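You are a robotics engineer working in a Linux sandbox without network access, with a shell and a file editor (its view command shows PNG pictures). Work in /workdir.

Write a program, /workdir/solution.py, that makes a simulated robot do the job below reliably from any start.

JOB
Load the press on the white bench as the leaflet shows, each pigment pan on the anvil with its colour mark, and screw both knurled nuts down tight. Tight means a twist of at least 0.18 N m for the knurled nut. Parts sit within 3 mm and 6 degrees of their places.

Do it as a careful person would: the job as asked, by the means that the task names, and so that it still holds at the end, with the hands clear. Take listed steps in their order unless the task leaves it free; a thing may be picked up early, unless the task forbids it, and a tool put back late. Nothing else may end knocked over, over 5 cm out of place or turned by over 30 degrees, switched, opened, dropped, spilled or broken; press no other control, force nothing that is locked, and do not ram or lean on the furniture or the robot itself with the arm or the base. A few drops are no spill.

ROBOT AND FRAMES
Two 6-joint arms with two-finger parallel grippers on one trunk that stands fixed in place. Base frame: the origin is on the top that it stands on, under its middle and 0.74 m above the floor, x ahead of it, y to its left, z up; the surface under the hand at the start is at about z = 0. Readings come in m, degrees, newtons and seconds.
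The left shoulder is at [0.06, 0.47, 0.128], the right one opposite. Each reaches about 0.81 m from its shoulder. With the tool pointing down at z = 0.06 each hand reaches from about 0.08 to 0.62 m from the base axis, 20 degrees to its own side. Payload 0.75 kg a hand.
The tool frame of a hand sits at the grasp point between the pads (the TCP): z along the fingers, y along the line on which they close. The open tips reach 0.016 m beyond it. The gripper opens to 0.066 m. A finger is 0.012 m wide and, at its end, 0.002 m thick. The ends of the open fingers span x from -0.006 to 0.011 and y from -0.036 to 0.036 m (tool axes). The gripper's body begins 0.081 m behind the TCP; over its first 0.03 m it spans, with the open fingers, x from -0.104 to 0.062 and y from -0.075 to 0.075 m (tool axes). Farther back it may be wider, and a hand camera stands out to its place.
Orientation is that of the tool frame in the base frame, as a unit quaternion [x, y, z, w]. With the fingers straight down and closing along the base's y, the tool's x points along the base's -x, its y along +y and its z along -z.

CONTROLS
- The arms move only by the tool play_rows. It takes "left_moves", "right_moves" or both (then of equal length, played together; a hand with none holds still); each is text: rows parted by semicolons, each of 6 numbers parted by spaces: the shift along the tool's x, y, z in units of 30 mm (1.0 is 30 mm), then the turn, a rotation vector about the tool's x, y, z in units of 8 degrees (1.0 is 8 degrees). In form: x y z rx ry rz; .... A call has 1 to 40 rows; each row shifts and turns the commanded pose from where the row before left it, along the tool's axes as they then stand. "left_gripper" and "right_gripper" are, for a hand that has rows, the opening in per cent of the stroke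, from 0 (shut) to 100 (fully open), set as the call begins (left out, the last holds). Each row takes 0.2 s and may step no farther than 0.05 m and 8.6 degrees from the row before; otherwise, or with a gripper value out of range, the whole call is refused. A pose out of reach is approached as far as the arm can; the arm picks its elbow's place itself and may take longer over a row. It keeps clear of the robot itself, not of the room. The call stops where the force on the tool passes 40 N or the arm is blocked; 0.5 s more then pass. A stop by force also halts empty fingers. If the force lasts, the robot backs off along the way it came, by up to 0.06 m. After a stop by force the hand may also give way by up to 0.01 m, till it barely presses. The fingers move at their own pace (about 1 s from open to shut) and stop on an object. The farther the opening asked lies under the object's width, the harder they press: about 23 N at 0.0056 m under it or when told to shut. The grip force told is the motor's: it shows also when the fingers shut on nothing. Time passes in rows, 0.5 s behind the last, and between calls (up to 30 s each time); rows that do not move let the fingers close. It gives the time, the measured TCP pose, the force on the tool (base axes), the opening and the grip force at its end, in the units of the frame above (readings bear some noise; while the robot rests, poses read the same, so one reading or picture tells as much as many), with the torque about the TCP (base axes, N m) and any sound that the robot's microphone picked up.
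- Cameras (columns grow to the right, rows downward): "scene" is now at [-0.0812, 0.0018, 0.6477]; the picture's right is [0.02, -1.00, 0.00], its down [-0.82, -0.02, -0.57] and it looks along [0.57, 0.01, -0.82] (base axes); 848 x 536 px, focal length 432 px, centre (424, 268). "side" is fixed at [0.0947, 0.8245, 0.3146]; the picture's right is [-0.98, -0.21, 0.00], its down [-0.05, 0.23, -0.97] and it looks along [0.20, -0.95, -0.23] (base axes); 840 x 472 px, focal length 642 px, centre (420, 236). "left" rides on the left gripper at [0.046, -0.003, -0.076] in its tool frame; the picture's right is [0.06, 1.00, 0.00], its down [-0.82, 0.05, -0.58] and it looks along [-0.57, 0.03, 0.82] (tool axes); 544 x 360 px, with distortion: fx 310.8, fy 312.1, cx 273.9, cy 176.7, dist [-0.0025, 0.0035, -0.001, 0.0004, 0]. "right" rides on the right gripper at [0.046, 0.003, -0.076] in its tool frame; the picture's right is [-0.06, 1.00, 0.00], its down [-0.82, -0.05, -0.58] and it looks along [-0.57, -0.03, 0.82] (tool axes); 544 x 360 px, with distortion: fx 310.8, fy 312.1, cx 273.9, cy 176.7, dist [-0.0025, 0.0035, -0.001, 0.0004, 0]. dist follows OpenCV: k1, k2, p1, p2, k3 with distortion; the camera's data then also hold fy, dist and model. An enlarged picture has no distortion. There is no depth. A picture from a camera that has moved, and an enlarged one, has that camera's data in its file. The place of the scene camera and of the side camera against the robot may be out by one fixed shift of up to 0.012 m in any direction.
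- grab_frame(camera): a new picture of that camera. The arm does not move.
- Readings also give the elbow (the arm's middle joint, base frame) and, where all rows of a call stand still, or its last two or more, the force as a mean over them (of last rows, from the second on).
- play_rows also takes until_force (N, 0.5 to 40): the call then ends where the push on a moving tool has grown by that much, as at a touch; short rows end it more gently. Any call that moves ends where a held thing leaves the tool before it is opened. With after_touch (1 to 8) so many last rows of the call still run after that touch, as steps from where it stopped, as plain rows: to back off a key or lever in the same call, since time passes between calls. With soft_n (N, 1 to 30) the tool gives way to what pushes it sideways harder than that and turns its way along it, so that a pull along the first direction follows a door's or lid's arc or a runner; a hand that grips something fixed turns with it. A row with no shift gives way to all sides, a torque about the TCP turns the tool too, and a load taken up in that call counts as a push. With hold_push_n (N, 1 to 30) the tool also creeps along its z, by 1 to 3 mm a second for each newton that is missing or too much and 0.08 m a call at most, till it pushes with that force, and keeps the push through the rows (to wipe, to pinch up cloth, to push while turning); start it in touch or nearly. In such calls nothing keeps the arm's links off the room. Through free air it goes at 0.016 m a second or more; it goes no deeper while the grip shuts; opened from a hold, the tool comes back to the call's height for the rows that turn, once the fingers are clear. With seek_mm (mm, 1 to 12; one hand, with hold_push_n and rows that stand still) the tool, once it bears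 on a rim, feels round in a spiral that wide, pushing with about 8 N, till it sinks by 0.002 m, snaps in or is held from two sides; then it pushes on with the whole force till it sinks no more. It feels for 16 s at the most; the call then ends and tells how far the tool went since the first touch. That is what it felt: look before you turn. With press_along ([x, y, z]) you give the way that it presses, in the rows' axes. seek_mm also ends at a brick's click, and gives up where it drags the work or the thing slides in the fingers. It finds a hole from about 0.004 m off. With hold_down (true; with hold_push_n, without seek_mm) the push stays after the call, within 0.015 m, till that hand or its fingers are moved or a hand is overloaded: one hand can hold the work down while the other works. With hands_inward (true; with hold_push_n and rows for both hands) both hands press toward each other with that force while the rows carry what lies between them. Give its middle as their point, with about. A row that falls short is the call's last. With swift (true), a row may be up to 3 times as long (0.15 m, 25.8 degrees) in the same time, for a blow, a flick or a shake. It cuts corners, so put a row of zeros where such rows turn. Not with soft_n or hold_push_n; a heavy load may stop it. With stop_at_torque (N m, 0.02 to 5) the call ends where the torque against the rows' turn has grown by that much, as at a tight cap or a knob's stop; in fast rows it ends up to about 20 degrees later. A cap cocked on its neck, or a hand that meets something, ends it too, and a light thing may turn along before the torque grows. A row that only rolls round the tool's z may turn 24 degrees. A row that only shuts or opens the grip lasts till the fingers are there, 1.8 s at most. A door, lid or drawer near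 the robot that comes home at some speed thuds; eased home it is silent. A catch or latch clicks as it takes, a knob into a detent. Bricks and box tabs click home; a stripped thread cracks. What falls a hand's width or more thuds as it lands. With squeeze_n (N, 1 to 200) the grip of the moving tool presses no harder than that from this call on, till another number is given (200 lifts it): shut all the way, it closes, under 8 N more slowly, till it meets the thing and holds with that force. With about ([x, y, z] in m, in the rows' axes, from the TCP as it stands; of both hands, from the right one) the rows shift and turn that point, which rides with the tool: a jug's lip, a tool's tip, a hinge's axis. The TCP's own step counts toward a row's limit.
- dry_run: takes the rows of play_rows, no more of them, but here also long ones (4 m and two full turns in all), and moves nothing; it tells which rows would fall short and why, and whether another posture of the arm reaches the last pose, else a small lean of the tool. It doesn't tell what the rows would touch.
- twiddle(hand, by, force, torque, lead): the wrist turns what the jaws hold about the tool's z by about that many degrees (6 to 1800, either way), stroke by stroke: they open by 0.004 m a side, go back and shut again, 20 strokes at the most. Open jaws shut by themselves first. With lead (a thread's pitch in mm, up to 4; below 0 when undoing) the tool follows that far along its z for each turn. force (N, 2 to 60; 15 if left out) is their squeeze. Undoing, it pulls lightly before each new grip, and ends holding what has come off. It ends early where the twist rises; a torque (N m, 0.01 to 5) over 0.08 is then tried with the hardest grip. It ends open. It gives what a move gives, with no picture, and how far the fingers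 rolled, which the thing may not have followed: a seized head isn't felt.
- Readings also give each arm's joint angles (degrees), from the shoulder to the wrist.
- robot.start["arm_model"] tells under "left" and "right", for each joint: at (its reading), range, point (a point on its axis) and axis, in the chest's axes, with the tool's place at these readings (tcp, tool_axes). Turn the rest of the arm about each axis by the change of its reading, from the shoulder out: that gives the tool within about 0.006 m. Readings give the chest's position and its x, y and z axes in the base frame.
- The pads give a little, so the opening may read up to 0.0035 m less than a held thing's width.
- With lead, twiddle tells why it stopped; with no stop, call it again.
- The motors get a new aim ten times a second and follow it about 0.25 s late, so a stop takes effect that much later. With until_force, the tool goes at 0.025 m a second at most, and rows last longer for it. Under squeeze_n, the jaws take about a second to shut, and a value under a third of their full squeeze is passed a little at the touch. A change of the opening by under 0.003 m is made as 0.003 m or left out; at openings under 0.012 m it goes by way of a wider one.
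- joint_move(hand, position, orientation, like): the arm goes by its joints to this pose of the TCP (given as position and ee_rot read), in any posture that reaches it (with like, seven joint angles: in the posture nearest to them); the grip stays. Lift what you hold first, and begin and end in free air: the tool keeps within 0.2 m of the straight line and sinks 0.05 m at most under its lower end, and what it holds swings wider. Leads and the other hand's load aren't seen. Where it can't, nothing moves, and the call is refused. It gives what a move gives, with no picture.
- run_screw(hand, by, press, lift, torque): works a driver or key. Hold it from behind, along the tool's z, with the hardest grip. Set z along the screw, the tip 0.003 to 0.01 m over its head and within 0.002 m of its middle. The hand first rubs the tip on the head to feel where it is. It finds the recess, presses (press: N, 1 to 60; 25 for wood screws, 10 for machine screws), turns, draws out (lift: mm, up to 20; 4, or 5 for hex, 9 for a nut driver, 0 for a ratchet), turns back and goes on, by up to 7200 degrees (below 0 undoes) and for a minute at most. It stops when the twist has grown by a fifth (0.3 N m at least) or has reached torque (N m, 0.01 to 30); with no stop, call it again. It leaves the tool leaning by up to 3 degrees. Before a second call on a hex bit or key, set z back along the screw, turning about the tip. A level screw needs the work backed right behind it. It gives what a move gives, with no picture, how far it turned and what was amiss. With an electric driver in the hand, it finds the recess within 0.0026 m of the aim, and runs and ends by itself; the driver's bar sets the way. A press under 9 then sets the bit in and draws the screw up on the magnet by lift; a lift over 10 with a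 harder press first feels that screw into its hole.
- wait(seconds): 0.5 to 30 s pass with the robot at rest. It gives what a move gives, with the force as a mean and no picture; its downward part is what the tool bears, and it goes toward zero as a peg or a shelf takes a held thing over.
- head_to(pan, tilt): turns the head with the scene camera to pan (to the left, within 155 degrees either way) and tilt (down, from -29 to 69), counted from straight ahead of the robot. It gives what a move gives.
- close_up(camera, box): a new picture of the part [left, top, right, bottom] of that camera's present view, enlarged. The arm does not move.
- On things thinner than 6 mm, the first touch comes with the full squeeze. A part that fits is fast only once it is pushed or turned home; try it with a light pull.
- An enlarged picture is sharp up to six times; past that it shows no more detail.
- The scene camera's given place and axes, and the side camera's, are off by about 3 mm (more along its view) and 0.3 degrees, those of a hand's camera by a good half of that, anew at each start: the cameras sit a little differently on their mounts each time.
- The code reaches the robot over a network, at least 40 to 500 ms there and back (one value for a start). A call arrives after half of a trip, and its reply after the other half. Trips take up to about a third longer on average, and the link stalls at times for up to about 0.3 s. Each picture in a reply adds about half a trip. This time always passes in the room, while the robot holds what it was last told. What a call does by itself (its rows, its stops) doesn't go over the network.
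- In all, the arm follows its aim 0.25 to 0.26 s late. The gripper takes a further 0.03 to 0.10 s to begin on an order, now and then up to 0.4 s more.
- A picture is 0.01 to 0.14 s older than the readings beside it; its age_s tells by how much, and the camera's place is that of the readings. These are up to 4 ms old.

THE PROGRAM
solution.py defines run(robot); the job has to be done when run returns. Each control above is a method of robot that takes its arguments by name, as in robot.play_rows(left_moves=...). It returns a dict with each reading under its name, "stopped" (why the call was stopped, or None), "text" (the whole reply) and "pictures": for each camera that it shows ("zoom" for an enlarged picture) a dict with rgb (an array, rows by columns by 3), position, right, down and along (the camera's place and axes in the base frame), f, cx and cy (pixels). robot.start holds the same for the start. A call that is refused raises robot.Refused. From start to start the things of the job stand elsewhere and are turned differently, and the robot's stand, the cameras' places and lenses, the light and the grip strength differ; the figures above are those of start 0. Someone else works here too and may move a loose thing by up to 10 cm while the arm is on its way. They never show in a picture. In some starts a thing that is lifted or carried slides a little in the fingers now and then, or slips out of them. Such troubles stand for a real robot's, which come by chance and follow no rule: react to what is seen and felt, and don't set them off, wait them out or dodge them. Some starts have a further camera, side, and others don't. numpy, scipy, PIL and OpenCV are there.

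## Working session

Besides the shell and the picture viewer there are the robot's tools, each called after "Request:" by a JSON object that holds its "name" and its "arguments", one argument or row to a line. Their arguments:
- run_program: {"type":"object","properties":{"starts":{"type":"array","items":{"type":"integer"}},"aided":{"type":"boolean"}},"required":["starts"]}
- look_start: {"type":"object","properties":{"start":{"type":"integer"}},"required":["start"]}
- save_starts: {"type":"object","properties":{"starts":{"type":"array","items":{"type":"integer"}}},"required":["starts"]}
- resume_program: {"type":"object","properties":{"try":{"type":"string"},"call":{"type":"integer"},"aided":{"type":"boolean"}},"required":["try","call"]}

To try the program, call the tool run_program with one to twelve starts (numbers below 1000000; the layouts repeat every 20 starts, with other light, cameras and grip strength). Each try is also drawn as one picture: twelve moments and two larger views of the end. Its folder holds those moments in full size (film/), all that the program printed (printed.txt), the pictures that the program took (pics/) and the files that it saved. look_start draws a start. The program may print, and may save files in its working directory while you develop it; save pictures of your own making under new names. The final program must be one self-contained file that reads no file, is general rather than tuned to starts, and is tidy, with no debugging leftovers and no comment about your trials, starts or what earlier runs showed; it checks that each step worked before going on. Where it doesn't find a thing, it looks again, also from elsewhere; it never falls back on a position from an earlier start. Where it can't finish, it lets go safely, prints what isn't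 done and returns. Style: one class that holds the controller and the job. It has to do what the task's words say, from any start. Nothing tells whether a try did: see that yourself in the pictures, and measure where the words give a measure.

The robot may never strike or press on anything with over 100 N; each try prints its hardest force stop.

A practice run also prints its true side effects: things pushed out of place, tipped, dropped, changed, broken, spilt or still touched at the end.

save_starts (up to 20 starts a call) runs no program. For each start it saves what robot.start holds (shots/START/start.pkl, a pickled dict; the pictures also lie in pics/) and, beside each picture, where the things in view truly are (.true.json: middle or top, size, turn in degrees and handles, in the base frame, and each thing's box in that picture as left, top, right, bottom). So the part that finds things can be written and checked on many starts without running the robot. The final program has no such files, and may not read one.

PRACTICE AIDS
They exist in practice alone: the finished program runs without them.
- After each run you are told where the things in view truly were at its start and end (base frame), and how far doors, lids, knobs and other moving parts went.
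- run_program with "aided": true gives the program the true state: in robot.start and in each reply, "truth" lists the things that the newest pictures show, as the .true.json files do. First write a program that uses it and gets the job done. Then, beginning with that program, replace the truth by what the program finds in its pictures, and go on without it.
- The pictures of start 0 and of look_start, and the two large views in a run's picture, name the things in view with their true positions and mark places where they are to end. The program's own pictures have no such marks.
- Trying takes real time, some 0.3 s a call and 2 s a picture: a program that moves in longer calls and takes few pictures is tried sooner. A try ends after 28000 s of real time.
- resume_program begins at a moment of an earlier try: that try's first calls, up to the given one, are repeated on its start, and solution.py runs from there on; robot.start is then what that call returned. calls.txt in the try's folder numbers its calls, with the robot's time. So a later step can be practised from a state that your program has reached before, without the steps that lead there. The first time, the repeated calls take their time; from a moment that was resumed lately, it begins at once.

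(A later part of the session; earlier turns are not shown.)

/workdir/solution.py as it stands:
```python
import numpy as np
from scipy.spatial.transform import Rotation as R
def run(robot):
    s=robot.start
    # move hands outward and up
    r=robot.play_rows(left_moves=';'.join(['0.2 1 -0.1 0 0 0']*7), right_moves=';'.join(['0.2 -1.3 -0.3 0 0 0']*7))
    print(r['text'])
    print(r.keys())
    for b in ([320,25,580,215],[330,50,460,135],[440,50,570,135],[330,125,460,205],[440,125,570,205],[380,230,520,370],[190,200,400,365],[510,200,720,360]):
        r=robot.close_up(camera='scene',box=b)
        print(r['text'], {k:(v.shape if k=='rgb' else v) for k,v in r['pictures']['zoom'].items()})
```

```bash
cd /workdir; ls -R runs/002_start0; cat runs/002_start0/printed.txt | head -30; cat runs/002_start0/calls.txt; python3 - <<'E'
from PIL import Image
import glob
fs=sorted(glob.glob('runs/002_start0/pics/*zoom*.png'))
print(fs)
im=Image.new('RGB',(848*2,536*2))
for i in range(4): im.paste(Image.open(fs[1+i]),(848*(i%2),536*(i//2)))
im.save('/tmp/a.png')
im=Image.new('RGB',(848*2,536*2))
for i,j in enumerate([0,5,6,7]): im.paste(Image.open(fs[j]),(848*(i%2),536*(i//2)))
im.save('/tmp/b.png')
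E
```

```text
runs/002_start0:
calls.txt
film
film.png
pics
printed.txt
solution.py

runs/002_start0/film:
00_0s.png
01_0s.png
02_0s.png
03_0s.png
04_0s.png
05_0s.png
06_3s.png
07_3s.png
08_3s.png
09_3s.png
10_3s.png
11_3s.png

runs/002_start0/pics:
000_left.json
000_left.png
000_right.json
000_right.png
000_scene.json
000_scene.png
000_side.json
000_side.png
002_zoom.json
002_zoom.png
003_zoom.json
003_zoom.png
004_zoom.json
004_zoom.png
005_zoom.json
005_zoom.png
006_zoom.json
006_zoom.png
007_zoom.json
007_zoom.png
008_zoom.json
008_zoom.png
009_zoom.json
009_zoom.png
time_s: 2.0
left_position: [0.2721, 0.3765, 0.2921]
left_ee_rot: [0.001, 1.0, 0.0, -0.004]
left_force: [6.6, -3.6, 4.3]
left_ft_torque: [0.0, -0.27, 0.06]
left_grip_width: 0.066
left_gripper_force: 0.0
left_joint angles: [23.7, -22.5, 0.0, 100.2, 0.2, 102.7, 23.6]
left_elbow: [0.0051, 0.4939, 0.4282]
right_position: [0.3002, -0.3715, 0.2825]
right_ee_rot: [-0.001, 1.0, -0.001, -0.002]
right_force: [8.1, 2.1, 3.8]
right_ft_torque: [0.05, -0.34, -0.06]
right_grip_width: 0.066
right_gripper_force: 0.0
right_joint angles: [22.3, -17.9, 0.0, 98.2, 0.0, 99.9, 22.2]
right_elbow: [0.027, -0.4831, 0.4319]
left joints allow a turn about the tool's z of: [190.0, -150.0]
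right joints allow a turn about the tool's z of: [150.0, -190.0]
chest position: [-0.0001, -0.0, 0.128]
chest axes: [[1.0, 0.0, 0.0], [0.0, 1.0, 0.0], [0.0, 0.0, 1.0]]
head pan, tilt: [1.3, 55.1]
dict_keys(['stopped', 'text', 'time_s', 'left_position', 'left_ee_rot', 'left_force', 'left_ft_torque', 'left_grip_width', 'left_gripper_force', 'left_joint angles', 'left_elbow', 'right_position', 'right_ee_rot', 'right_force', 'right_ft_torque', 'right_grip_width', 'right_gripper_force', 'right_joint angles', 'right_elbow', "left joints allow a turn about the tool's z of", "right joints allow a turn about the tool's z of", 'chest position', 'chest axes', 'head pan, tilt', 'pictures'])
2.82 times; it has an f, cx and cy of its own {'position': array([-0.0812,  0.0018,  0.6477]), 'right': array([ 0.0232, -0.9997,  0.    ]), 'down': array([-0.8198, -0.019 , -0.5724]), 'along': array([ 0.5722,  0.0133, -0.82  ]), 'f': 1217.4, 'cx': 350.7, 'cy': 685.5, 'age_s': 0.129, 'rgb': (536, 848, 3)}
6.31 times; it has an f, cx and cy of its own {'position': array([-0.0812,  0.0018,  0.6477]), 'right': array([ 0.0232, -0.9997,  0.    ]), 'down': array([-0.8198, -0.019 , -0.5724]), 'along': array([ 0.5722,  0.0133, -0.82  ]), 'f': 2721.1, 'cx': 606.9, 'cy': 1374.7, 'age_s': 0.108, 'rgb': (536, 848, 3)}
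6.31 times; it has an f, cx and cy of its own {'position': array([-0.0812,  0.0018,  0.6477]), 'right': array([ 0.0232, -0.9997,  0.    ]), 'down': array([-0.8198, -0.019 , -0.5724]), 'along': array([ 0.5722,  0.0133, -0.82  ]), 'f': 2721.1, 'cx': -86.8, 'cy': 1374.7, 'age_s': 0.121, 'rgb': (536, 848, 3)}
6.52 times; it has an f, cx and cy of its own {'position': array([-0.0812,  0.0019,  0.6477]), 'right': array([ 0.0232, -0.9997,  0.    ]), 'down': array([-0.8198, -0.019 , -0.5724]), 'along': array([ 0.5722,  0.0133, -0.82  ]), 'f': 2814.9, 'cx': 613.2, 'cy': 939.9, 'age_s': 0.11, 'rgb': (536, 848, 3)}
6.52 times; it has an f, cx and cy of its own {'position': array([-0.0812,  0.0019,  0.6477]), 'right': array([ 0.0232, -0.9997,  0.    ]), 'down': array([-0.8198, -0.019 , -0.5724]), 'along': array([ 0.5722,  0.0133, -0.82  ]), 'f': 2814.9, 'cx': -104.4, 'cy': 939.9, 'age_s': 0.122, 'rgb': (536, 848, 3)}
3.83 times; it has an f, cx and cy of its own {'position': array([-0.0812,  0.0019,  0.6477]), 'right': array([ 0.0232, -0.9997,  0.    ]), 'down': array([-0.8198, -0.019 , -0.5724]), 'along': array([ 0.5722,  0.0133, -0.82  ]), 'f': 1652.1, 'cx': 324.5, 'cy': 145.5, 'age_s': 0.125, 'rgb': (536, 848, 3)}
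3.25 times; it has an f, cx and cy of its own {'position': array([-0.0812,  0.0019,  0.6477]), 'right': array([ 0.0232, -0.9997,  0.    ]), 'down': array([-0.8198, -0.019 , -0.5724]), 'along': array([ 0.5722,  0.0133, -0.82  ]), 'f': 1401.8, 'cx': 843.1, 'cy': 220.9, 'age_s': 0.104, 'rgb': (536, 848, 3)}
1 2.0 s play_rows
2 2.1 s close_up
3 2.3 s close_up
4 2.5 s close_up
5 2.7 s close_up
6 2.9 s close_up
7 3.0 s close_up
8 3.2 s close_up
9 3.4 s close_up
['runs/002_start0/pics/002_zoom.png', 'runs/002_start0/pics/003_zoom.png', 'runs/002_start0/pics/004_zoom.png', 'runs/002_start0/pics/005_zoom.png', 'runs/002_start0/pics/006_zoom.png', 'runs/002_start0/pics/007_zoom.png', 'runs/002_start0/pics/008_zoom.png', 'runs/002_start0/pics/009_zoom.png']
```

View /tmp/a.png

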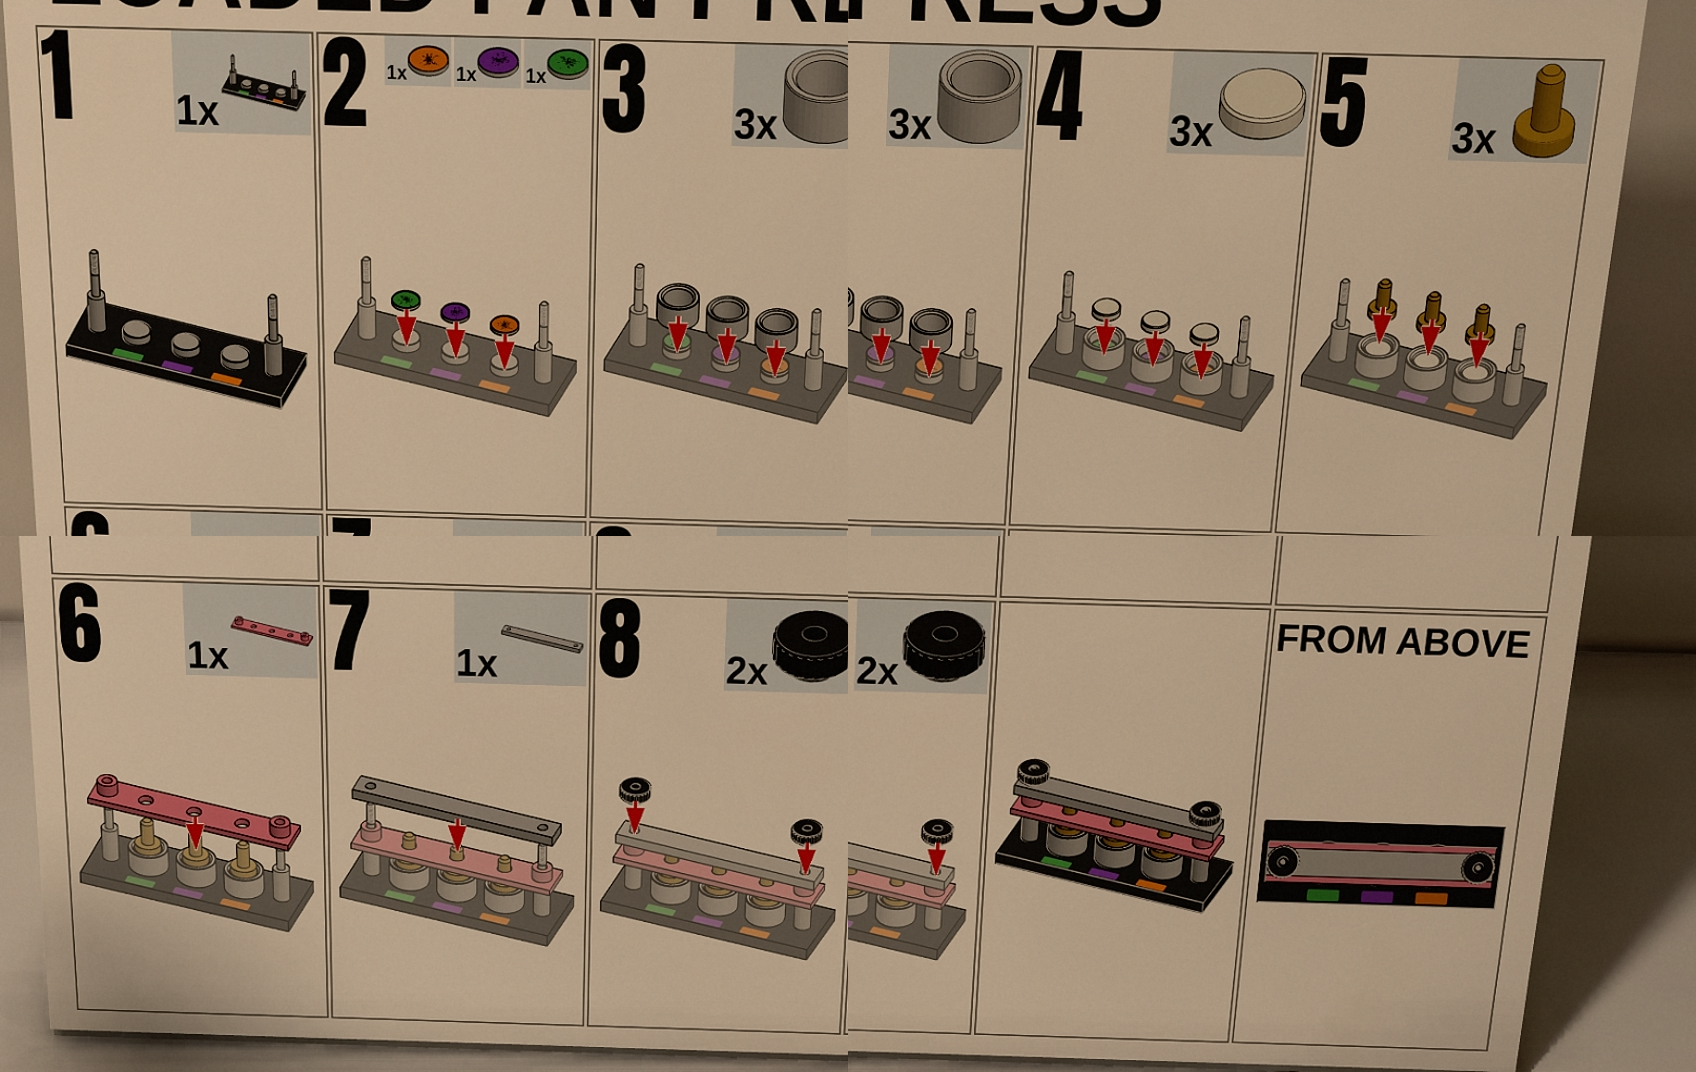

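View /tmp/b.png

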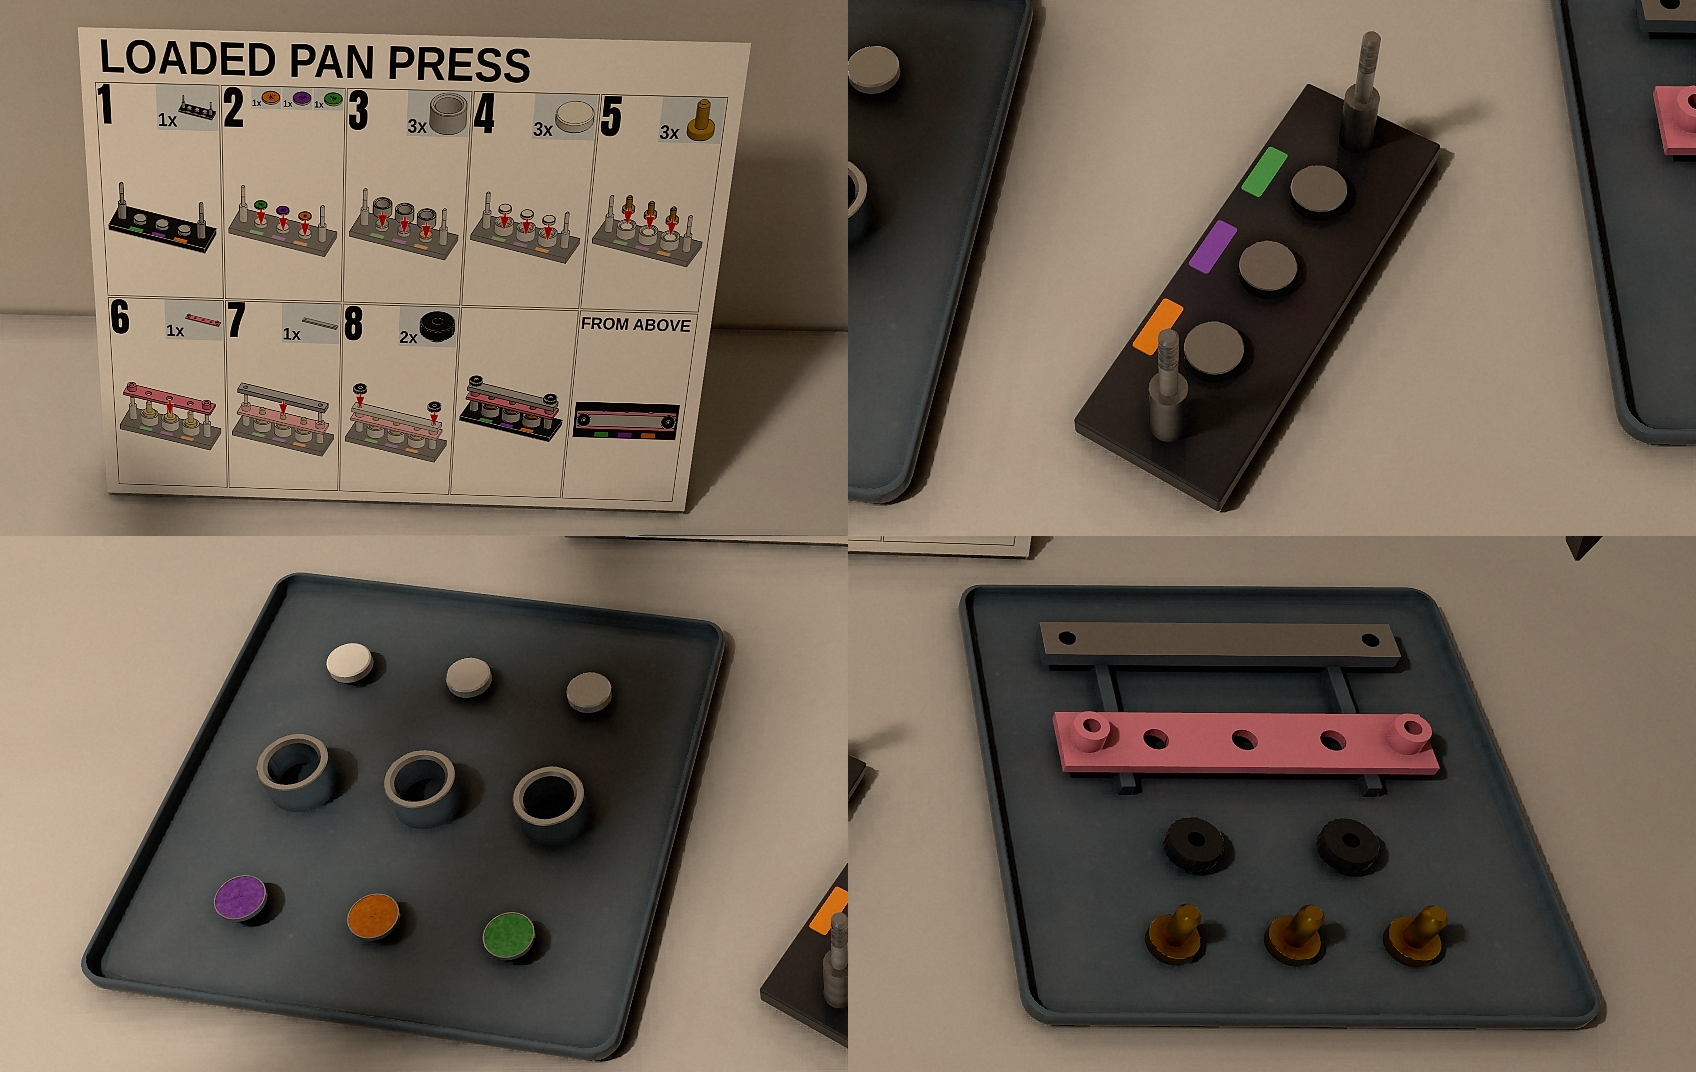

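```bash
cd /workdir; mkdir -p dev; cat > dev/base.py <<'E'
import numpy as np, pickle, time
from scipy.spatial.transform import Rotation as Rot
np.set_printoptions(precision=4, suppress=True, linewidth=200)
def down(yaw):
    return Rot.from_euler('z', yaw, degrees=True).as_matrix() @ np.diag([-1.,1,-1])
class B:
    def __init__(s, robot):
        s.r=robot; s.last=robot.start; s.cmd={h:s.pose(h) for h in ('left','right')}; s.log=[]
    def pose(s,h):
        return np.array(s.last[h+'_position']), Rot.from_quat(s.last[h+'_ee_rot']).as_matrix()
    def rows(s,h,p,R,n=None,step=0.03):
        p0,R0=s.cmd[h]; rv=Rot.from_matrix(R0.T@R).as_rotvec()
        if n is None: n=int(max(1,np.ceil(np.linalg.norm(p-p0)/step),np.ceil(np.degrees(np.linalg.norm(rv))/8)))
        out=[];Rk=R0
        for k in range(n):
            out.append(np.r_[Rk.T@(p-p0)/n/0.03, np.degrees(rv)/n/8]); Rk=Rk@Rot.from_rotvec(rv/n).as_matrix()
        return out
    def go(s,h,p,R=None,grip=None,n=None,step=0.03,hold=0,**kw):
        p=np.array(p,float); R=s.cmd[h][1] if R is None else R
        rows=s.rows(h,p,R,n,step)+[np.zeros(6)]*hold
        a={h+'_moves':';'.join(' '.join('%.5f'%v for v in r) for r in rows)}
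        if grip is not None: a[h+'_gripper']=grip
        s.last=s.r.play_rows(**a,**kw); s.cmd[h]=(p,R)
        s.log.append({k:v for k,v in s.last.items() if k!='pictures'}|{'cmd':(h,p,R)})
        return s.last
    def show(s,h,tag=''):
        p,R=s.pose(h); c,Rc=s.cmd[h]
        print(tag,'t%.1f'%s.last['time_s'],'p',p*1000,'err',(p-c)*1000,'rot',np.round(Rot.from_matrix(R@Rc.T).as_rotvec(degrees=True),2),'F',s.last[h+'_force'],s.last[h+'_grip_width'],s.last['stopped'] or '')
E
cat dev/base.py > solution.py; cat >> solution.py <<'E'
def run(robot):
    b=B(robot); h='left'
    t0=time.time()
    for i in range(3): b.go(h,b.cmd[h][0]); b.show(h,'zero')
    b.go('right',[0.3,-0.3,0.15],down(0)); b.show('right')
    robot.grab_frame(camera='right'); print(time.time()-t0)
    robot.close_up(camera='side',box=[335,255,485,345])
    b.go(h,[0.32,0.24,0.10],down(0)); b.show(h); robot.grab_frame(camera=h)
    robot.close_up(camera='side',box=[120,100,520,400])
    b.go(h,[0.32,0.24,0.15],down(0))
    b.go(h,[0.297,-0.035,0.15],down(-29)); b.show(h); robot.grab_frame(camera=h)
    b.go(h,[0.297,-0.035,0.115],down(-29)); b.show(h); robot.grab_frame(camera=h)
    b.go(h,[0.297,-0.035,0.05],down(-29),grip=40,hold=3); b.show(h); robot.grab_frame(camera=h)
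    r=robot.close_up(camera=h,box=[136,20,408,200]); print(r['text'],{k:(v.shape if k=='rgb' else v) for k,v in r['pictures']['zoom'].items()})
    robot.close_up(camera='side',box=[290,160,540,345])
    robot.close_up(camera='scene',box=[330,180,560,370])
    print(time.time()-t0)
    for ax in range(3):
        for sg in (1,-1):
            for i in range(12):
                p=b.cmd[h][0].copy(); p[ax]+=sg*0.0007
                b.go(h,p); b.show(h,'ax%d %d'%(ax,sg))
    print(time.time()-t0)
    b.go(h,[0.297,-0.035,0.15],down(-29),grip=100)
    b.go(h,[0.297,-0.035,0.12],down(61)); b.show(h); robot.grab_frame(camera=h)
    pickle.dump(b.log,open('log.pkl','wb'))
E
```

```text
(no output)
```

Request:
{"name": "run_program", "arguments": {
  "starts": [0]
}}

```text
start 0: the program ran to its end; ended at 78 s after 94 calls; force stops 0; side effects: none; picture: runs/003_start0/film.png
truly, at the start (base frame, m): three pan press middle [0.297, -0.035, 0.046], turned 151.0 degrees; pan of loose green pigment middle [0.248, 0.177, 0.015], turned -97.0 degrees; die collar middle [0.345, 0.31, 0.015], turned -97.0 degrees; pressing tile middle [0.424, 0.3, 0.014], turned -97.0 degrees; brass plunger middle [0.27, -0.265, 0.021], turned -89.0 degrees; pan of loose purple pigment middle [0.265, 0.32, 0.015], turned -97.0 degrees; die collar middle [0.336, 0.238, 0.015], turned -97.0 degrees; pressing tile middle [0.415, 0.229, 0.014], turned -97.0 degrees; brass plunger middle [0.272, -0.325, 0.021], turned -89.0 degrees; pan of loose orange pigment middle [0.257, 0.248, 0.015], turned -97.0 degrees; die collar middle [0.327, 0.167, 0.015], turned -97.0 degrees; pressing tile middle [0.407, 0.157, 0.014], turned -97.0 degrees; brass plunger middle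 [0.273, -0.385, 0.021], turned -89.0 degrees; guide plate middle [0.389, -0.322, 0.022], turned -89.0 degrees; pressure bar middle [0.457, -0.321, 0.018], turned -89.0 degrees; knurled nut middle [0.324, -0.284, 0.012], turned -89.0 degrees
truly, at the end (base frame, m): three pan press middle [0.297, -0.035, 0.046], turned 151.0 degrees; pan of loose green pigment middle [0.248, 0.177, 0.015], turned -97.0 degrees; die collar middle [0.345, 0.31, 0.015], turned -97.0 degrees; pressing tile middle [0.424, 0.3, 0.014], turned -97.0 degrees; brass plunger middle [0.27, -0.265, 0.021], turned -89.0 degrees; pan of loose purple pigment middle [0.265, 0.32, 0.015], turned -97.0 degrees; die collar middle [0.336, 0.238, 0.015], turned -97.0 degrees; pressing tile middle [0.415, 0.229, 0.014], turned -97.0 degrees; brass plunger middle [0.272, -0.325, 0.021], turned -89.0 degrees; pan of loose orange pigment middle [0.257, 0.248, 0.015], turned -97.0 degrees; die collar middle [0.327, 0.167, 0.015], turned -97.0 degrees; pressing tile middle [0.407, 0.157, 0.014], turned -97.0 degrees; brass plunger middle [0.273, -0.385, 0.021], turned -89.0 degrees; guide plate middle [0.389, -0.322, 0.022], turned -89.0 degrees; pressure bar middle [0.457, -0.321, 0.018], turned -89.0 degrees; knurled nut middle [0.324, -0.284, 0.012], turned -89.0 degrees
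[-8.4, 19.2, -1.7] 0.0261 
ax2 1 t56.8 p [298.3 -33.6  51.2] err [ 1.3  1.4 -0.9] rot [ 0.47 -0.   -0.07] F [-8.5, 18.5, -2.6] 0.0261 
ax2 1 t57.6 p [298.8 -34.5  53. ] err [1.8 0.5 0.2] rot [ 0.33 -0.09 -0.07] F [-8.6, 20.3, -2.3] 0.0261 
ax2 1 t58.4 p [298.9 -34.5  54.2] err [1.9 0.5 0.7] rot [ 0.33 -0.09 -0.07] F [-8.3, 19.2, -2.6] 0.0261 
ax2 1 t59.2 p [298.9 -34.6  54.3] err [1.9 0.4 0.1] rot [ 0.33 -0.09 -0.07] F [-8.9, 18.6, -1.7] 0.0261 
ax2 1 t60.0 p [298.5 -34.6  54.3] err [ 1.5  0.4 -0.6] rot [ 0.36  0.02 -0.07] F [-7.3, 16.2, -2.4] 0.0261 
ax2 1 t60.9 p [298.4 -34.8  55.2] err [ 1.4  0.2 -0.4] rot [ 0.36  0.02 -0.07] F [-9.2, 18.0, -2.8] 0.0261 
ax2 1 t61.7 p [298.4 -34.9  55.3] err [ 1.4  0.1 -1. ] rot [ 0.36  0.02 -0.07] F [-7.6, 17.5, -2.6] 0.0261 
ax2 1 t62.5 p [298.2 -34.8  55.8] err [ 1.2  0.2 -1.2] rot [ 0.47 -0.   -0.07] F [-8.5, 18.1, -2.7] 0.0261 
ax2 1 t63.3 p [298.2 -34.8  56.1] err [ 1.2  0.2 -1.6] rot [ 0.47 -0.   -0.07] F [-8.6, 18.0, -2.8] 0.0261 
ax2 1 t64.1 p [297.9 -34.7  56.2] err [ 0.9  0.3 -2.2] rot [ 0.5   0.11 -0.07] F [-5.3, 12.7, -2.7] 0.0261 
ax2 -1 t64.9 p [297.7 -34.7  56.3] err [ 0.7  0.3 -1.4] rot [ 0.5   0.11 -0.07] F [-3.9, 8.4, -0.7] 0.0261 
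ax2 -1 t65.7 p [297.7 -34.8  56.3] err [ 0.7  0.2 -0.7] rot [ 0.5   0.11 -0.07] F [-2.5, 6.9, 0.3] 0.0261 
ax2 -1 t66.5 p [297.7 -34.8  56.3] err [0.7 0.2 0. ] rot [ 0.5   0.11 -0.07] F [-2.6, 5.1, 0.2] 0.0261 
ax2 -1 t67.3 p [298.5 -35.6  55.9] err [ 1.5 -0.6  0.3] rot [ 0.33 -0.09 -0.07] F [4.1, -8.8, 3.2] 0.0261 
ax2 -1 t68.2 p [298.4 -35.5  55.8] err [ 1.4 -0.5  0.9] rot [ 0.33 -0.09 -0.07] F [-2.6, 3.3, 1.5] 0.0261 
ax2 -1 t69.0 p [298.4 -35.6  55.7] err [ 1.4 -0.6  1.5] rot [ 0.33 -0.09 -0.07] F [-1.8, 5.1, 1.6] 0.0261 
ax2 -1 t69.8 p [298.6 -35.9  55.6] err [ 1.6 -0.9  2.1] rot [ 0.19 -0.17 -0.07] F [-0.5, 1.0, 3.1] 0.0261 
ax2 -1 t70.6 p [298.6 -35.9  55.4] err [ 1.6 -0.9  2.6] rot [ 0.19 -0.17 -0.07] F [-0.5, 1.0, 2.7] 0.0261 
ax2 -1 t71.4 p [298.6 -36.2  54.5] err [ 1.6 -1.2  2.4] rot [ 0.08 -0.14 -0.07] F [1.9, -2.6, 3.1] 0.0261 
ax2 -1 t72.2 p [298.6 -36.1  54.3] err [ 1.6 -1.1  2.9] rot [ 0.08 -0.14 -0.07] F [1.0, -2.6, 3.4] 0.0261 
ax2 -1 t73.0 p [298.7 -36.4  54.1] err [ 1.7 -1.4  3.4] rot [-0.06 -0.22 -0.07] F [2.9, -4.3, 3.9] 0.0261 
ax2 -1 t73.8 p [298.9 -37.   53.8] err [ 1.9 -2.   3.8] rot [-0.06 -0.22 -0.07] F [1.7, -2.8, 3.7] 0.0261 
28.14211416244507
 t78.2 p [297.6 -35.7 107.3] err [  0.6  -0.7 -12.7] rot [1.42 0.3  0.08] F [13.1, -28.5, 3.1] 0.066
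```

```bash
cd /workdir; d=$(ls -d runs/* | tail -1); ls $d $d/pics | tr '\n' ' '; cat $d/printed.txt | sed 's/  */ /g'
```

```text
runs/003_start0: calls.txt film film.png log.pkl pics printed.txt solution.py  runs/003_start0/pics: 000_left.json 000_left.png 000_right.json 000_right.png 000_scene.json 000_scene.png 000_side.json 000_side.png 005_right.json 005_right.png 006_zoom.json 006_zoom.png 009_left.json 009_left.png 010_zoom.json 010_zoom.png 014_left.json 014_left.png 016_left.json 016_left.png 018_left.json 018_left.png 019_zoom.json 019_zoom.png 020_zoom.json 020_zoom.png 021_zoom.json 021_zoom.png 108_left.json 108_left.png zero t0.8 p [310.6 167.1 267.8] err [-0.2 -0.3 0. ] rot [-0.11 0.12 -0.11] F [-2.6, 2.2, -3.0] 0.066 
zero t1.6 p [310.6 167. 267.9] err [-0.2 -0.4 0.1] rot [-0.11 0.12 -0.11] F [-2.7, 1.3, -2.2] 0.066 
zero t2.4 p [310.7 167. 267.9] err [-0.1 -0.4 0.1] rot [-0.11 0.12 -0.11] F [-1.1, 1.7, -1.4] 0.066 
 t4.7 p [ 300.2 -298.4 149.8] err [ 0.2 1.6 -0.2] rot [-0.11 0.34 0. ] F [7.1, 5.7, 2.1] 0.066 
1.777719497680664
 t7.1 p [320.9 237.8 102.3] err [ 0.9 -2.2 2.3] rot [-0.23 -0.11 0.11] F [4.6, -3.2, 1.4] 0.066 
 t11.3 p [297.8 -35. 150.2] err [0.8 0. 0.2] rot [-0.03 -0.11 0.04] F [-10.5, 20.3, -6.5] 0.066 
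 t12.5 p [297.6 -35.8 101.8] err [ 0.6 -0.8 -13.2] rot [ 1.2 0.52 -0.18] F [13.4, -27.4, 3.1] 0.066 
 t14.4 p [297.6 -36.4 46.1] err [ 0.6 -1.4 -3.9] rot [ 0.64 0.19 -0.18] F [6.2, -14.4, 2.0] 0.0261 
2.00 times; it has an f, cx and cy of its own {'position': array([ 0.255 , -0.0163, 0.1226]), 'right': array([0.4328, 0.9014, 0.0097]), 'down': array([ 0.7391, -0.361 , 0.5687]), 'along': array([ 0.516 , -0.239 , -0.8225]), 'f': 621.4, 'cx': 275.9, 'cy': 311.7, 'age_s': 0.106, 'rgb': (358, 544, 3)}
7.8341429233551025
ax0 1 t16.0 p [297.6 -36.2 46. ] err [-0.1 -1.2 -4. ] rot [ 0.64 0.19 -0.18] F [-1.5, 2.2, -0.5] 0.0261 
ax0 1 t16.8 p [298.1 -36.2 45.9] err [-0.3 -1.2 -4.1] rot [ 0.64 0.19 -0.07] F [4.8, -9.9, 2.4] 0.0261 
ax0 1 t17.6 p [298.4 -36. 45.8] err [-0.7 -1. -4.2] rot [ 0.64 0.19 -0.07] F [4.1, -8.2, 2.0] 0.0261 
ax0 1 t18.4 p [298.5 -35.9 45.8] err [-1.3 -0.9 -4.2] rot [ 0.64 0.19 -0.07] F [4.0, -9.2, 1.3] 0.0261 
ax0 1 t19.2 p [298.9 -35.7 45.8] err [-1.6 -0.7 -4.2] rot [0.64 0.19 0.04] F [-5.3, 9.5, -2.3] 0.0261 
ax0 1 t20.0 p [299.4 -35.5 45.9] err [-1.8 -0.5 -4.1] rot [ 0.64 0.19 -0.07] F [-2.2, 4.4, -0.9] 0.0261 
ax0 1 t20.8 p [300.3 -35. 45.8] err [-1.6 0. -4.2] rot [0.64 0.19 0.04] F [-4.0, 5.3, -0.9] 0.0261 
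ax0 1 t21.6 p [300.9 -34.7 46.2] err [-1.7 0.3 -3.8] rot [0.64 0.19 0.04] F [-3.3, 6.5, -0.5] 0.0261 
ax0 1 t22.4 p [301.6 -35.3 47.5] err [-1.7 -0.3 -2.5] rot [ 0.5 0.11 -0.07] F [-7.9, 14.7, -3.1] 0.0261 
ax0 1 t23.3 p [302.8 -34.5 47.5] err [-1.2 0.5 -2.5] rot [0.53 0.22 0.04] F [-7.2, 13.8, -1.7] 0.0261 
ax0 1 t24.1 p [303.5 -35.9 50.2] err [-1.2 -0.9 0.2] rot [ 0.36 0.02 -0.07] F [-9.7, 19.7, -1.3] 0.0261 
ax0 1 t24.9 p [303.6 -35.9 50.3] err [-1.8 -0.9 0.3] rot [ 0.22 -0.06 0.04] F [-9.7, 19.0, -2.3] 0.0261 
ax0 -1 t25.7 p [303.7 -36. 50.4] err [-1. -1. 0.4] rot [ 0.22 -0.06 0.04] F [-10.3, 18.5, -0.9] 0.0261 
ax0 -1 t26.5 p [303.7 -36.1 50.4] err [-0.3 -1.1 0.4] rot [ 0.22 -0.06 0.04] F [-5.7, 12.4, -0.9] 0.0261 
ax0 -1 t27.3 p [303.8 -36.1 50.4] err [ 0.5 -1.1 0.4] rot [ 0.22 -0.06 0.04] F [-5.4, 12.4, -0.9] 0.0261 
ax0 -1 t28.1 p [303.8 -36.2 50.3] err [ 1.2 -1.2 0.3] rot [ 0.22 -0.06 0.04] F [-3.6, 5.4, 1.2] 0.0261 
ax0 -1 t28.9 p [303.8 -36.2 50.3] err [ 1.9 -1.2 0.3] rot [ 0.22 -0.06 0.04] F [1.9, -1.4, 2.0] 0.0261 
ax0 -1 t29.8 p [303.7 -36.1 50.1] err [ 2.5 -1.1 0.1] rot [ 0.22 -0.06 0.04] F [1.3, -1.2, 1.9] 0.0261 
ax0 -1 t30.6 p [303.3 -36.6 50. ] err [ 2.8 -1.6 0. ] rot [ 0.22 -0.06 -0.07] F [4.3, -9.1, 3.2] 0.0261 
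ax0 -1 t31.4 p [302.3 -35.7 47.6] err [ 2.5 -0.7 -2.4] rot [0.39 0.14 0.04] F [5.4, -10.8, 2.2] 0.0261 
ax0 -1 t32.2 p [301.9 -35.6 47.4] err [ 2.8 -0.6 -2.6] rot [0.5 0.11 0.04] F [6.1, -11.6, 3.3] 0.0261 
ax0 -1 t33.0 p [301.2 -35.9 47.1] err [ 2.8 -0.9 -2.9] rot [ 0.5 0.11 -0.07] F [6.7, -11.3, 1.9] 0.0261 
ax0 -1 t33.8 p [300. -34.7 44.1] err [ 2.3 0.3 -5.9] rot [0.78 0.27 0.04] F [5.2, -12.5, 1.1] 0.0261 
ax0 -1 t34.6 p [299.7 -34.8 44.1] err [ 2.7 0.2 -5.9] rot [ 0.78 0.27 -0.07] F [4.9, -10.5, 1.2] 0.0261 
ax1 1 t35.4 p [299.2 -34.3 42.2] err [ 2.2 0. -7.8] rot [ 0.89 0.24 -0.07] F [9.3, -17.4, 0.6] 0.0261 
ax1 1 t36.2 p [298.9 -33.9 41.2] err [ 1.9 -0.3 -8.8] rot [ 1.03 0.33 -0.07] F [10.2, -21.5, 2.1] 0.0258 
ax1 1 t37.0 p [298.9 -33.9 41.1] err [ 1.9 -1. -8.9] rot [ 0.89 0.24 -0.07] F [11.0, -21.7, 1.8] 0.0261 
ax1 1 t37.9 p [298.7 -33. 41.2] err [ 1.7 -0.8 -8.8] rot [ 0.89 0.24 -0.07] F [10.8, -23.1, 1.2] 0.0261 
ax1 1 t38.7 p [298.4 -32.5 41.2] err [ 1.4 -1. -8.8] rot [ 0.89 0.24 -0.07] F [11.4, -22.7, 1.2] 0.0261 
ax1 1 t39.5 p [298.1 -32. 41.1] err [ 1.1 -1.2 -8.9] rot [1.03 0.33 0.04] F [10.3, -23.0, 0.8] 0.0261 
ax1 1 t40.3 p [298. -31.8 41.1] err [ 1. -1.7 -8.9] rot [1.03 0.33 0.04] F [10.9, -23.0, 0.8] 0.0261 
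ax1 1 t41.1 p [297.7 -30.6 41.1] err [ 0.7 -1.2 -8.9] rot [1.03 0.33 0.04] F [10.2, -21.3, 0.8] 0.0261 
ax1 1 t41.9 p [297.7 -30.4 41.1] err [ 0.7 -1.7 -8.9] rot [1.03 0.33 0.04] F [9.5, -21.2, 1.1] 0.0261 
ax1 1 t42.7 p [297.5 -29.9 41.3] err [ 0.5 -1.9 -8.7] rot [1.03 0.33 0.04] F [10.2, -23.8, 1.5] 0.0261 
ax1 1 t43.5 p [297.3 -29.3 41.1] err [ 0.3 -2. -8.9] rot [1.03 0.33 0.04] F [11.0, -22.3, 0.7] 0.0261 
ax1 1 t44.4 p [296.9 -28.1 41.1] err [-0.1 -1.5 -8.9] rot [1.03 0.33 0.04] F [10.2, -21.6, 0.8] 0.0261 
ax1 -1 t45.2 p [296.8 -28. 41.2] err [-0.2 -0.7 -8.8] rot [1.03 0.33 0.04] F [3.5, -7.3, -2.5] 0.0261 
ax1 -1 t46.0 p [296.9 -28. 41.3] err [-0.1 0. -8.7] rot [1.03 0.33 0.04] F [3.8, -7.0, -3.0] 0.0261 
ax1 -1 t47.0 p [296.7 -27.7 41.5] err [-0.3 1. -8.5] rot [1.03 0.33 0.04] F [-0.5, 1.7, -3.7] 0.0261 
ax1 -1 t47.8 p [296.7 -28.1 42.5] err [-0.3 1.3 -7.5] rot [1. 0.21 0.04] F [-5.5, 9.9, -3.4] 0.0261 
ax1 -1 t48.6 p [297.6 -29.5 45.8] err [ 0.6 0.6 -4.2] rot [0.64 0.19 0.04] F [-7.2, 14.7, -1.8] 0.0261 
ax1 -1 t49.4 p [297.7 -29.6 46. ] err [ 0.7 1.2 -4. ] rot [0.64 0.19 0.04] F [-6.5, 14.1, -2.2] 0.0261 
ax1 -1 t50.2 p [298. -30.1 47.4] err [ 1. 1.4 -2.6] rot [0.5 0.11 0.04] F [-6.4, 16.0, -1.9] 0.0261 
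ax1 -1 t51.1 p [298.5 -31.4 49.9] err [ 1.5 0.8 -0.1] rot [0.36 0.02 0.04] F [-8.9, 19.4, -1.5] 0.0261 
ax1 -1 t51.9 p [298.7 -31.9 50.4] err [1.7 1. 0.4] rot [ 0.33 -0.09 0.04] F [-9.3, 18.5, -1.9] 0.0261 
ax1 -1 t52.7 p [298.3 -32.9 50.6] err [1.3 0.7 0.6] rot [ 0.33 -0.09 -0.07] F [-8.6, 19.6, -1.7] 0.0261 
ax1 -1 t53.5 p [298.3 -33.4 50.5] err [1.3 0.9 0.5] rot [ 0.33 -0.09 -0.07] F [-8.4, 19.8, -1.4] 0.0261 
ax1 -1 t54.4 p [298.3 -33.5 50.5] err [1.3 1.5 0.5] rot [ 0.33 -0.09 -0.07] F [-8.6, 17.7, -1.7] 0.0261 
ax2 1 t55.2 p [298.4 -33.6 50.6] err [ 1.4 1.4 -0.1] rot [ 0.33 -0.09 -0.07] F [-7.8, 18.7, -1.6] 0.0261 
ax2 1 t56.0 p [298.4 -33.7 51.1] err [ 1.4 1.3 -0.3] rot [ 0.33 -0.09 -0.07] F [-8.4, 19.2, -1.7] 0.0261 
ax2 1 t56.8 p [298.3 -33.6 51.2] err [ 1.3 1.4 -0.9] rot [ 0.47 -0. -0.07] F [-8.5, 18.5, -2.6] 0.0261 
ax2 1 t57.6 p [298.8 -34.5 53. ] err [1.8 0.5 0.2] rot [ 0.33 -0.09 -0.07] F [-8.6, 20.3, -2.3] 0.0261 
ax2 1 t58.4 p [298.9 -34.5 54.2] err [1.9 0.5 0.7] rot [ 0.33 -0.09 -0.07] F [-8.3, 19.2, -2.6] 0.0261 
ax2 1 t59.2 p [298.9 -34.6 54.3] err [1.9 0.4 0.1] rot [ 0.33 -0.09 -0.07] F [-8.9, 18.6, -1.7] 0.0261 
ax2 1 t60.0 p [298.5 -34.6 54.3] err [ 1.5 0.4 -0.6] rot [ 0.36 0.02 -0.07] F [-7.3, 16.2, -2.4] 0.0261 
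ax2 1 t60.9 p [298.4 -34.8 55.2] err [ 1.4 0.2 -0.4] rot [ 0.36 0.02 -0.07] F [-9.2, 18.0, -2.8] 0.0261 
ax2 1 t61.7 p [298.4 -34.9 55.3] err [ 1.4 0.1 -1. ] rot [ 0.36 0.02 -0.07] F [-7.6, 17.5, -2.6] 0.0261 
ax2 1 t62.5 p [298.2 -34.8 55.8] err [ 1.2 0.2 -1.2] rot [ 0.47 -0. -0.07] F [-8.5, 18.1, -2.7] 0.0261 
ax2 1 t63.3 p [298.2 -34.8 56.1] err [ 1.2 0.2 -1.6] rot [ 0.47 -0. -0.07] F [-8.6, 18.0, -2.8] 0.0261 
ax2 1 t64.1 p [297.9 -34.7 56.2] err [ 0.9 0.3 -2.2] rot [ 0.5 0.11 -0.07] F [-5.3, 12.7, -2.7] 0.0261 
ax2 -1 t64.9 p [297.7 -34.7 56.3] err [ 0.7 0.3 -1.4] rot [ 0.5 0.11 -0.07] F [-3.9, 8.4, -0.7] 0.0261 
ax2 -1 t65.7 p [297.7 -34.8 56.3] err [ 0.7 0.2 -0.7] rot [ 0.5 0.11 -0.07] F [-2.5, 6.9, 0.3] 0.0261 
ax2 -1 t66.5 p [297.7 -34.8 56.3] err [0.7 0.2 0. ] rot [ 0.5 0.11 -0.07] F [-2.6, 5.1, 0.2] 0.0261 
ax2 -1 t67.3 p [298.5 -35.6 55.9] err [ 1.5 -0.6 0.3] rot [ 0.33 -0.09 -0.07] F [4.1, -8.8, 3.2] 0.0261 
ax2 -1 t68.2 p [298.4 -35.5 55.8] err [ 1.4 -0.5 0.9] rot [ 0.33 -0.09 -0.07] F [-2.6, 3.3, 1.5] 0.0261 
ax2 -1 t69.0 p [298.4 -35.6 55.7] err [ 1.4 -0.6 1.5] rot [ 0.33 -0.09 -0.07] F [-1.8, 5.1, 1.6] 0.0261 
ax2 -1 t69.8 p [298.6 -35.9 55.6] err [ 1.6 -0.9 2.1] rot [ 0.19 -0.17 -0.07] F [-0.5, 1.0, 3.1] 0.0261 
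ax2 -1 t70.6 p [298.6 -35.9 55.4] err [ 1.6 -0.9 2.6] rot [ 0.19 -0.17 -0.07] F [-0.5, 1.0, 2.7] 0.0261 
ax2 -1 t71.4 p [298.6 -36.2 54.5] err [ 1.6 -1.2 2.4] rot [ 0.08 -0.14 -0.07] F [1.9, -2.6, 3.1] 0.0261 
ax2 -1 t72.2 p [298.6 -36.1 54.3] err [ 1.6 -1.1 2.9] rot [ 0.08 -0.14 -0.07] F [1.0, -2.6, 3.4] 0.0261 
ax2 -1 t73.0 p [298.7 -36.4 54.1] err [ 1.7 -1.4 3.4] rot [-0.06 -0.22 -0.07] F [2.9, -4.3, 3.9] 0.0261 
ax2 -1 t73.8 p [298.9 -37. 53.8] err [ 1.9 -2. 3.8] rot [-0.06 -0.22 -0.07] F [1.7, -2.8, 3.7] 0.0261 
28.14211416244507
 t78.2 p [297.6 -35.7 107.3] err [ 0.6 -0.7 -12.7] rot [1.42 0.3 0.08] F [13.1, -28.5, 3.1] 0.066 
```

```bash
cd /workdir; cat > dev/mont.py <<'E'
import sys
from PIL import Image, ImageDraw
def mont(files,out,cols=3,w=None):
    ims=[Image.open(f).convert('RGB') for f in files]
    if w: ims=[i.resize((w,int(i.height*w/i.width))) for i in ims]
    W=max(i.width for i in ims);H=max(i.height for i in ims)
    m=Image.new('RGB',(W*min(cols,len(ims)),H*((len(ims)+cols-1)//cols)))
    for k,i in enumerate(ims):
        ImageDraw.Draw(i).text((3,3),files[k].split('/')[-1],fill=(255,255,0))
        m.paste(i,(W*(k%cols),H*(k//cols)))
    m.save(out)
if __name__=='__main__':
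    mont(sys.argv[4:],sys.argv[1],int(sys.argv[2]),int(sys.argv[3]) or None)
E
cd runs/003_start0/pics; python3 ../../../dev/mont.py /tmp/a.png 3 0 005_right.png 009_left.png 014_left.png 016_left.png 018_left.png 108_left.png; python3 ../../../dev/mont.py /tmp/b.png 2 0 006_zoom.png 010_zoom.png 020_zoom.png 021_zoom.png
```

```text
(no output)
```

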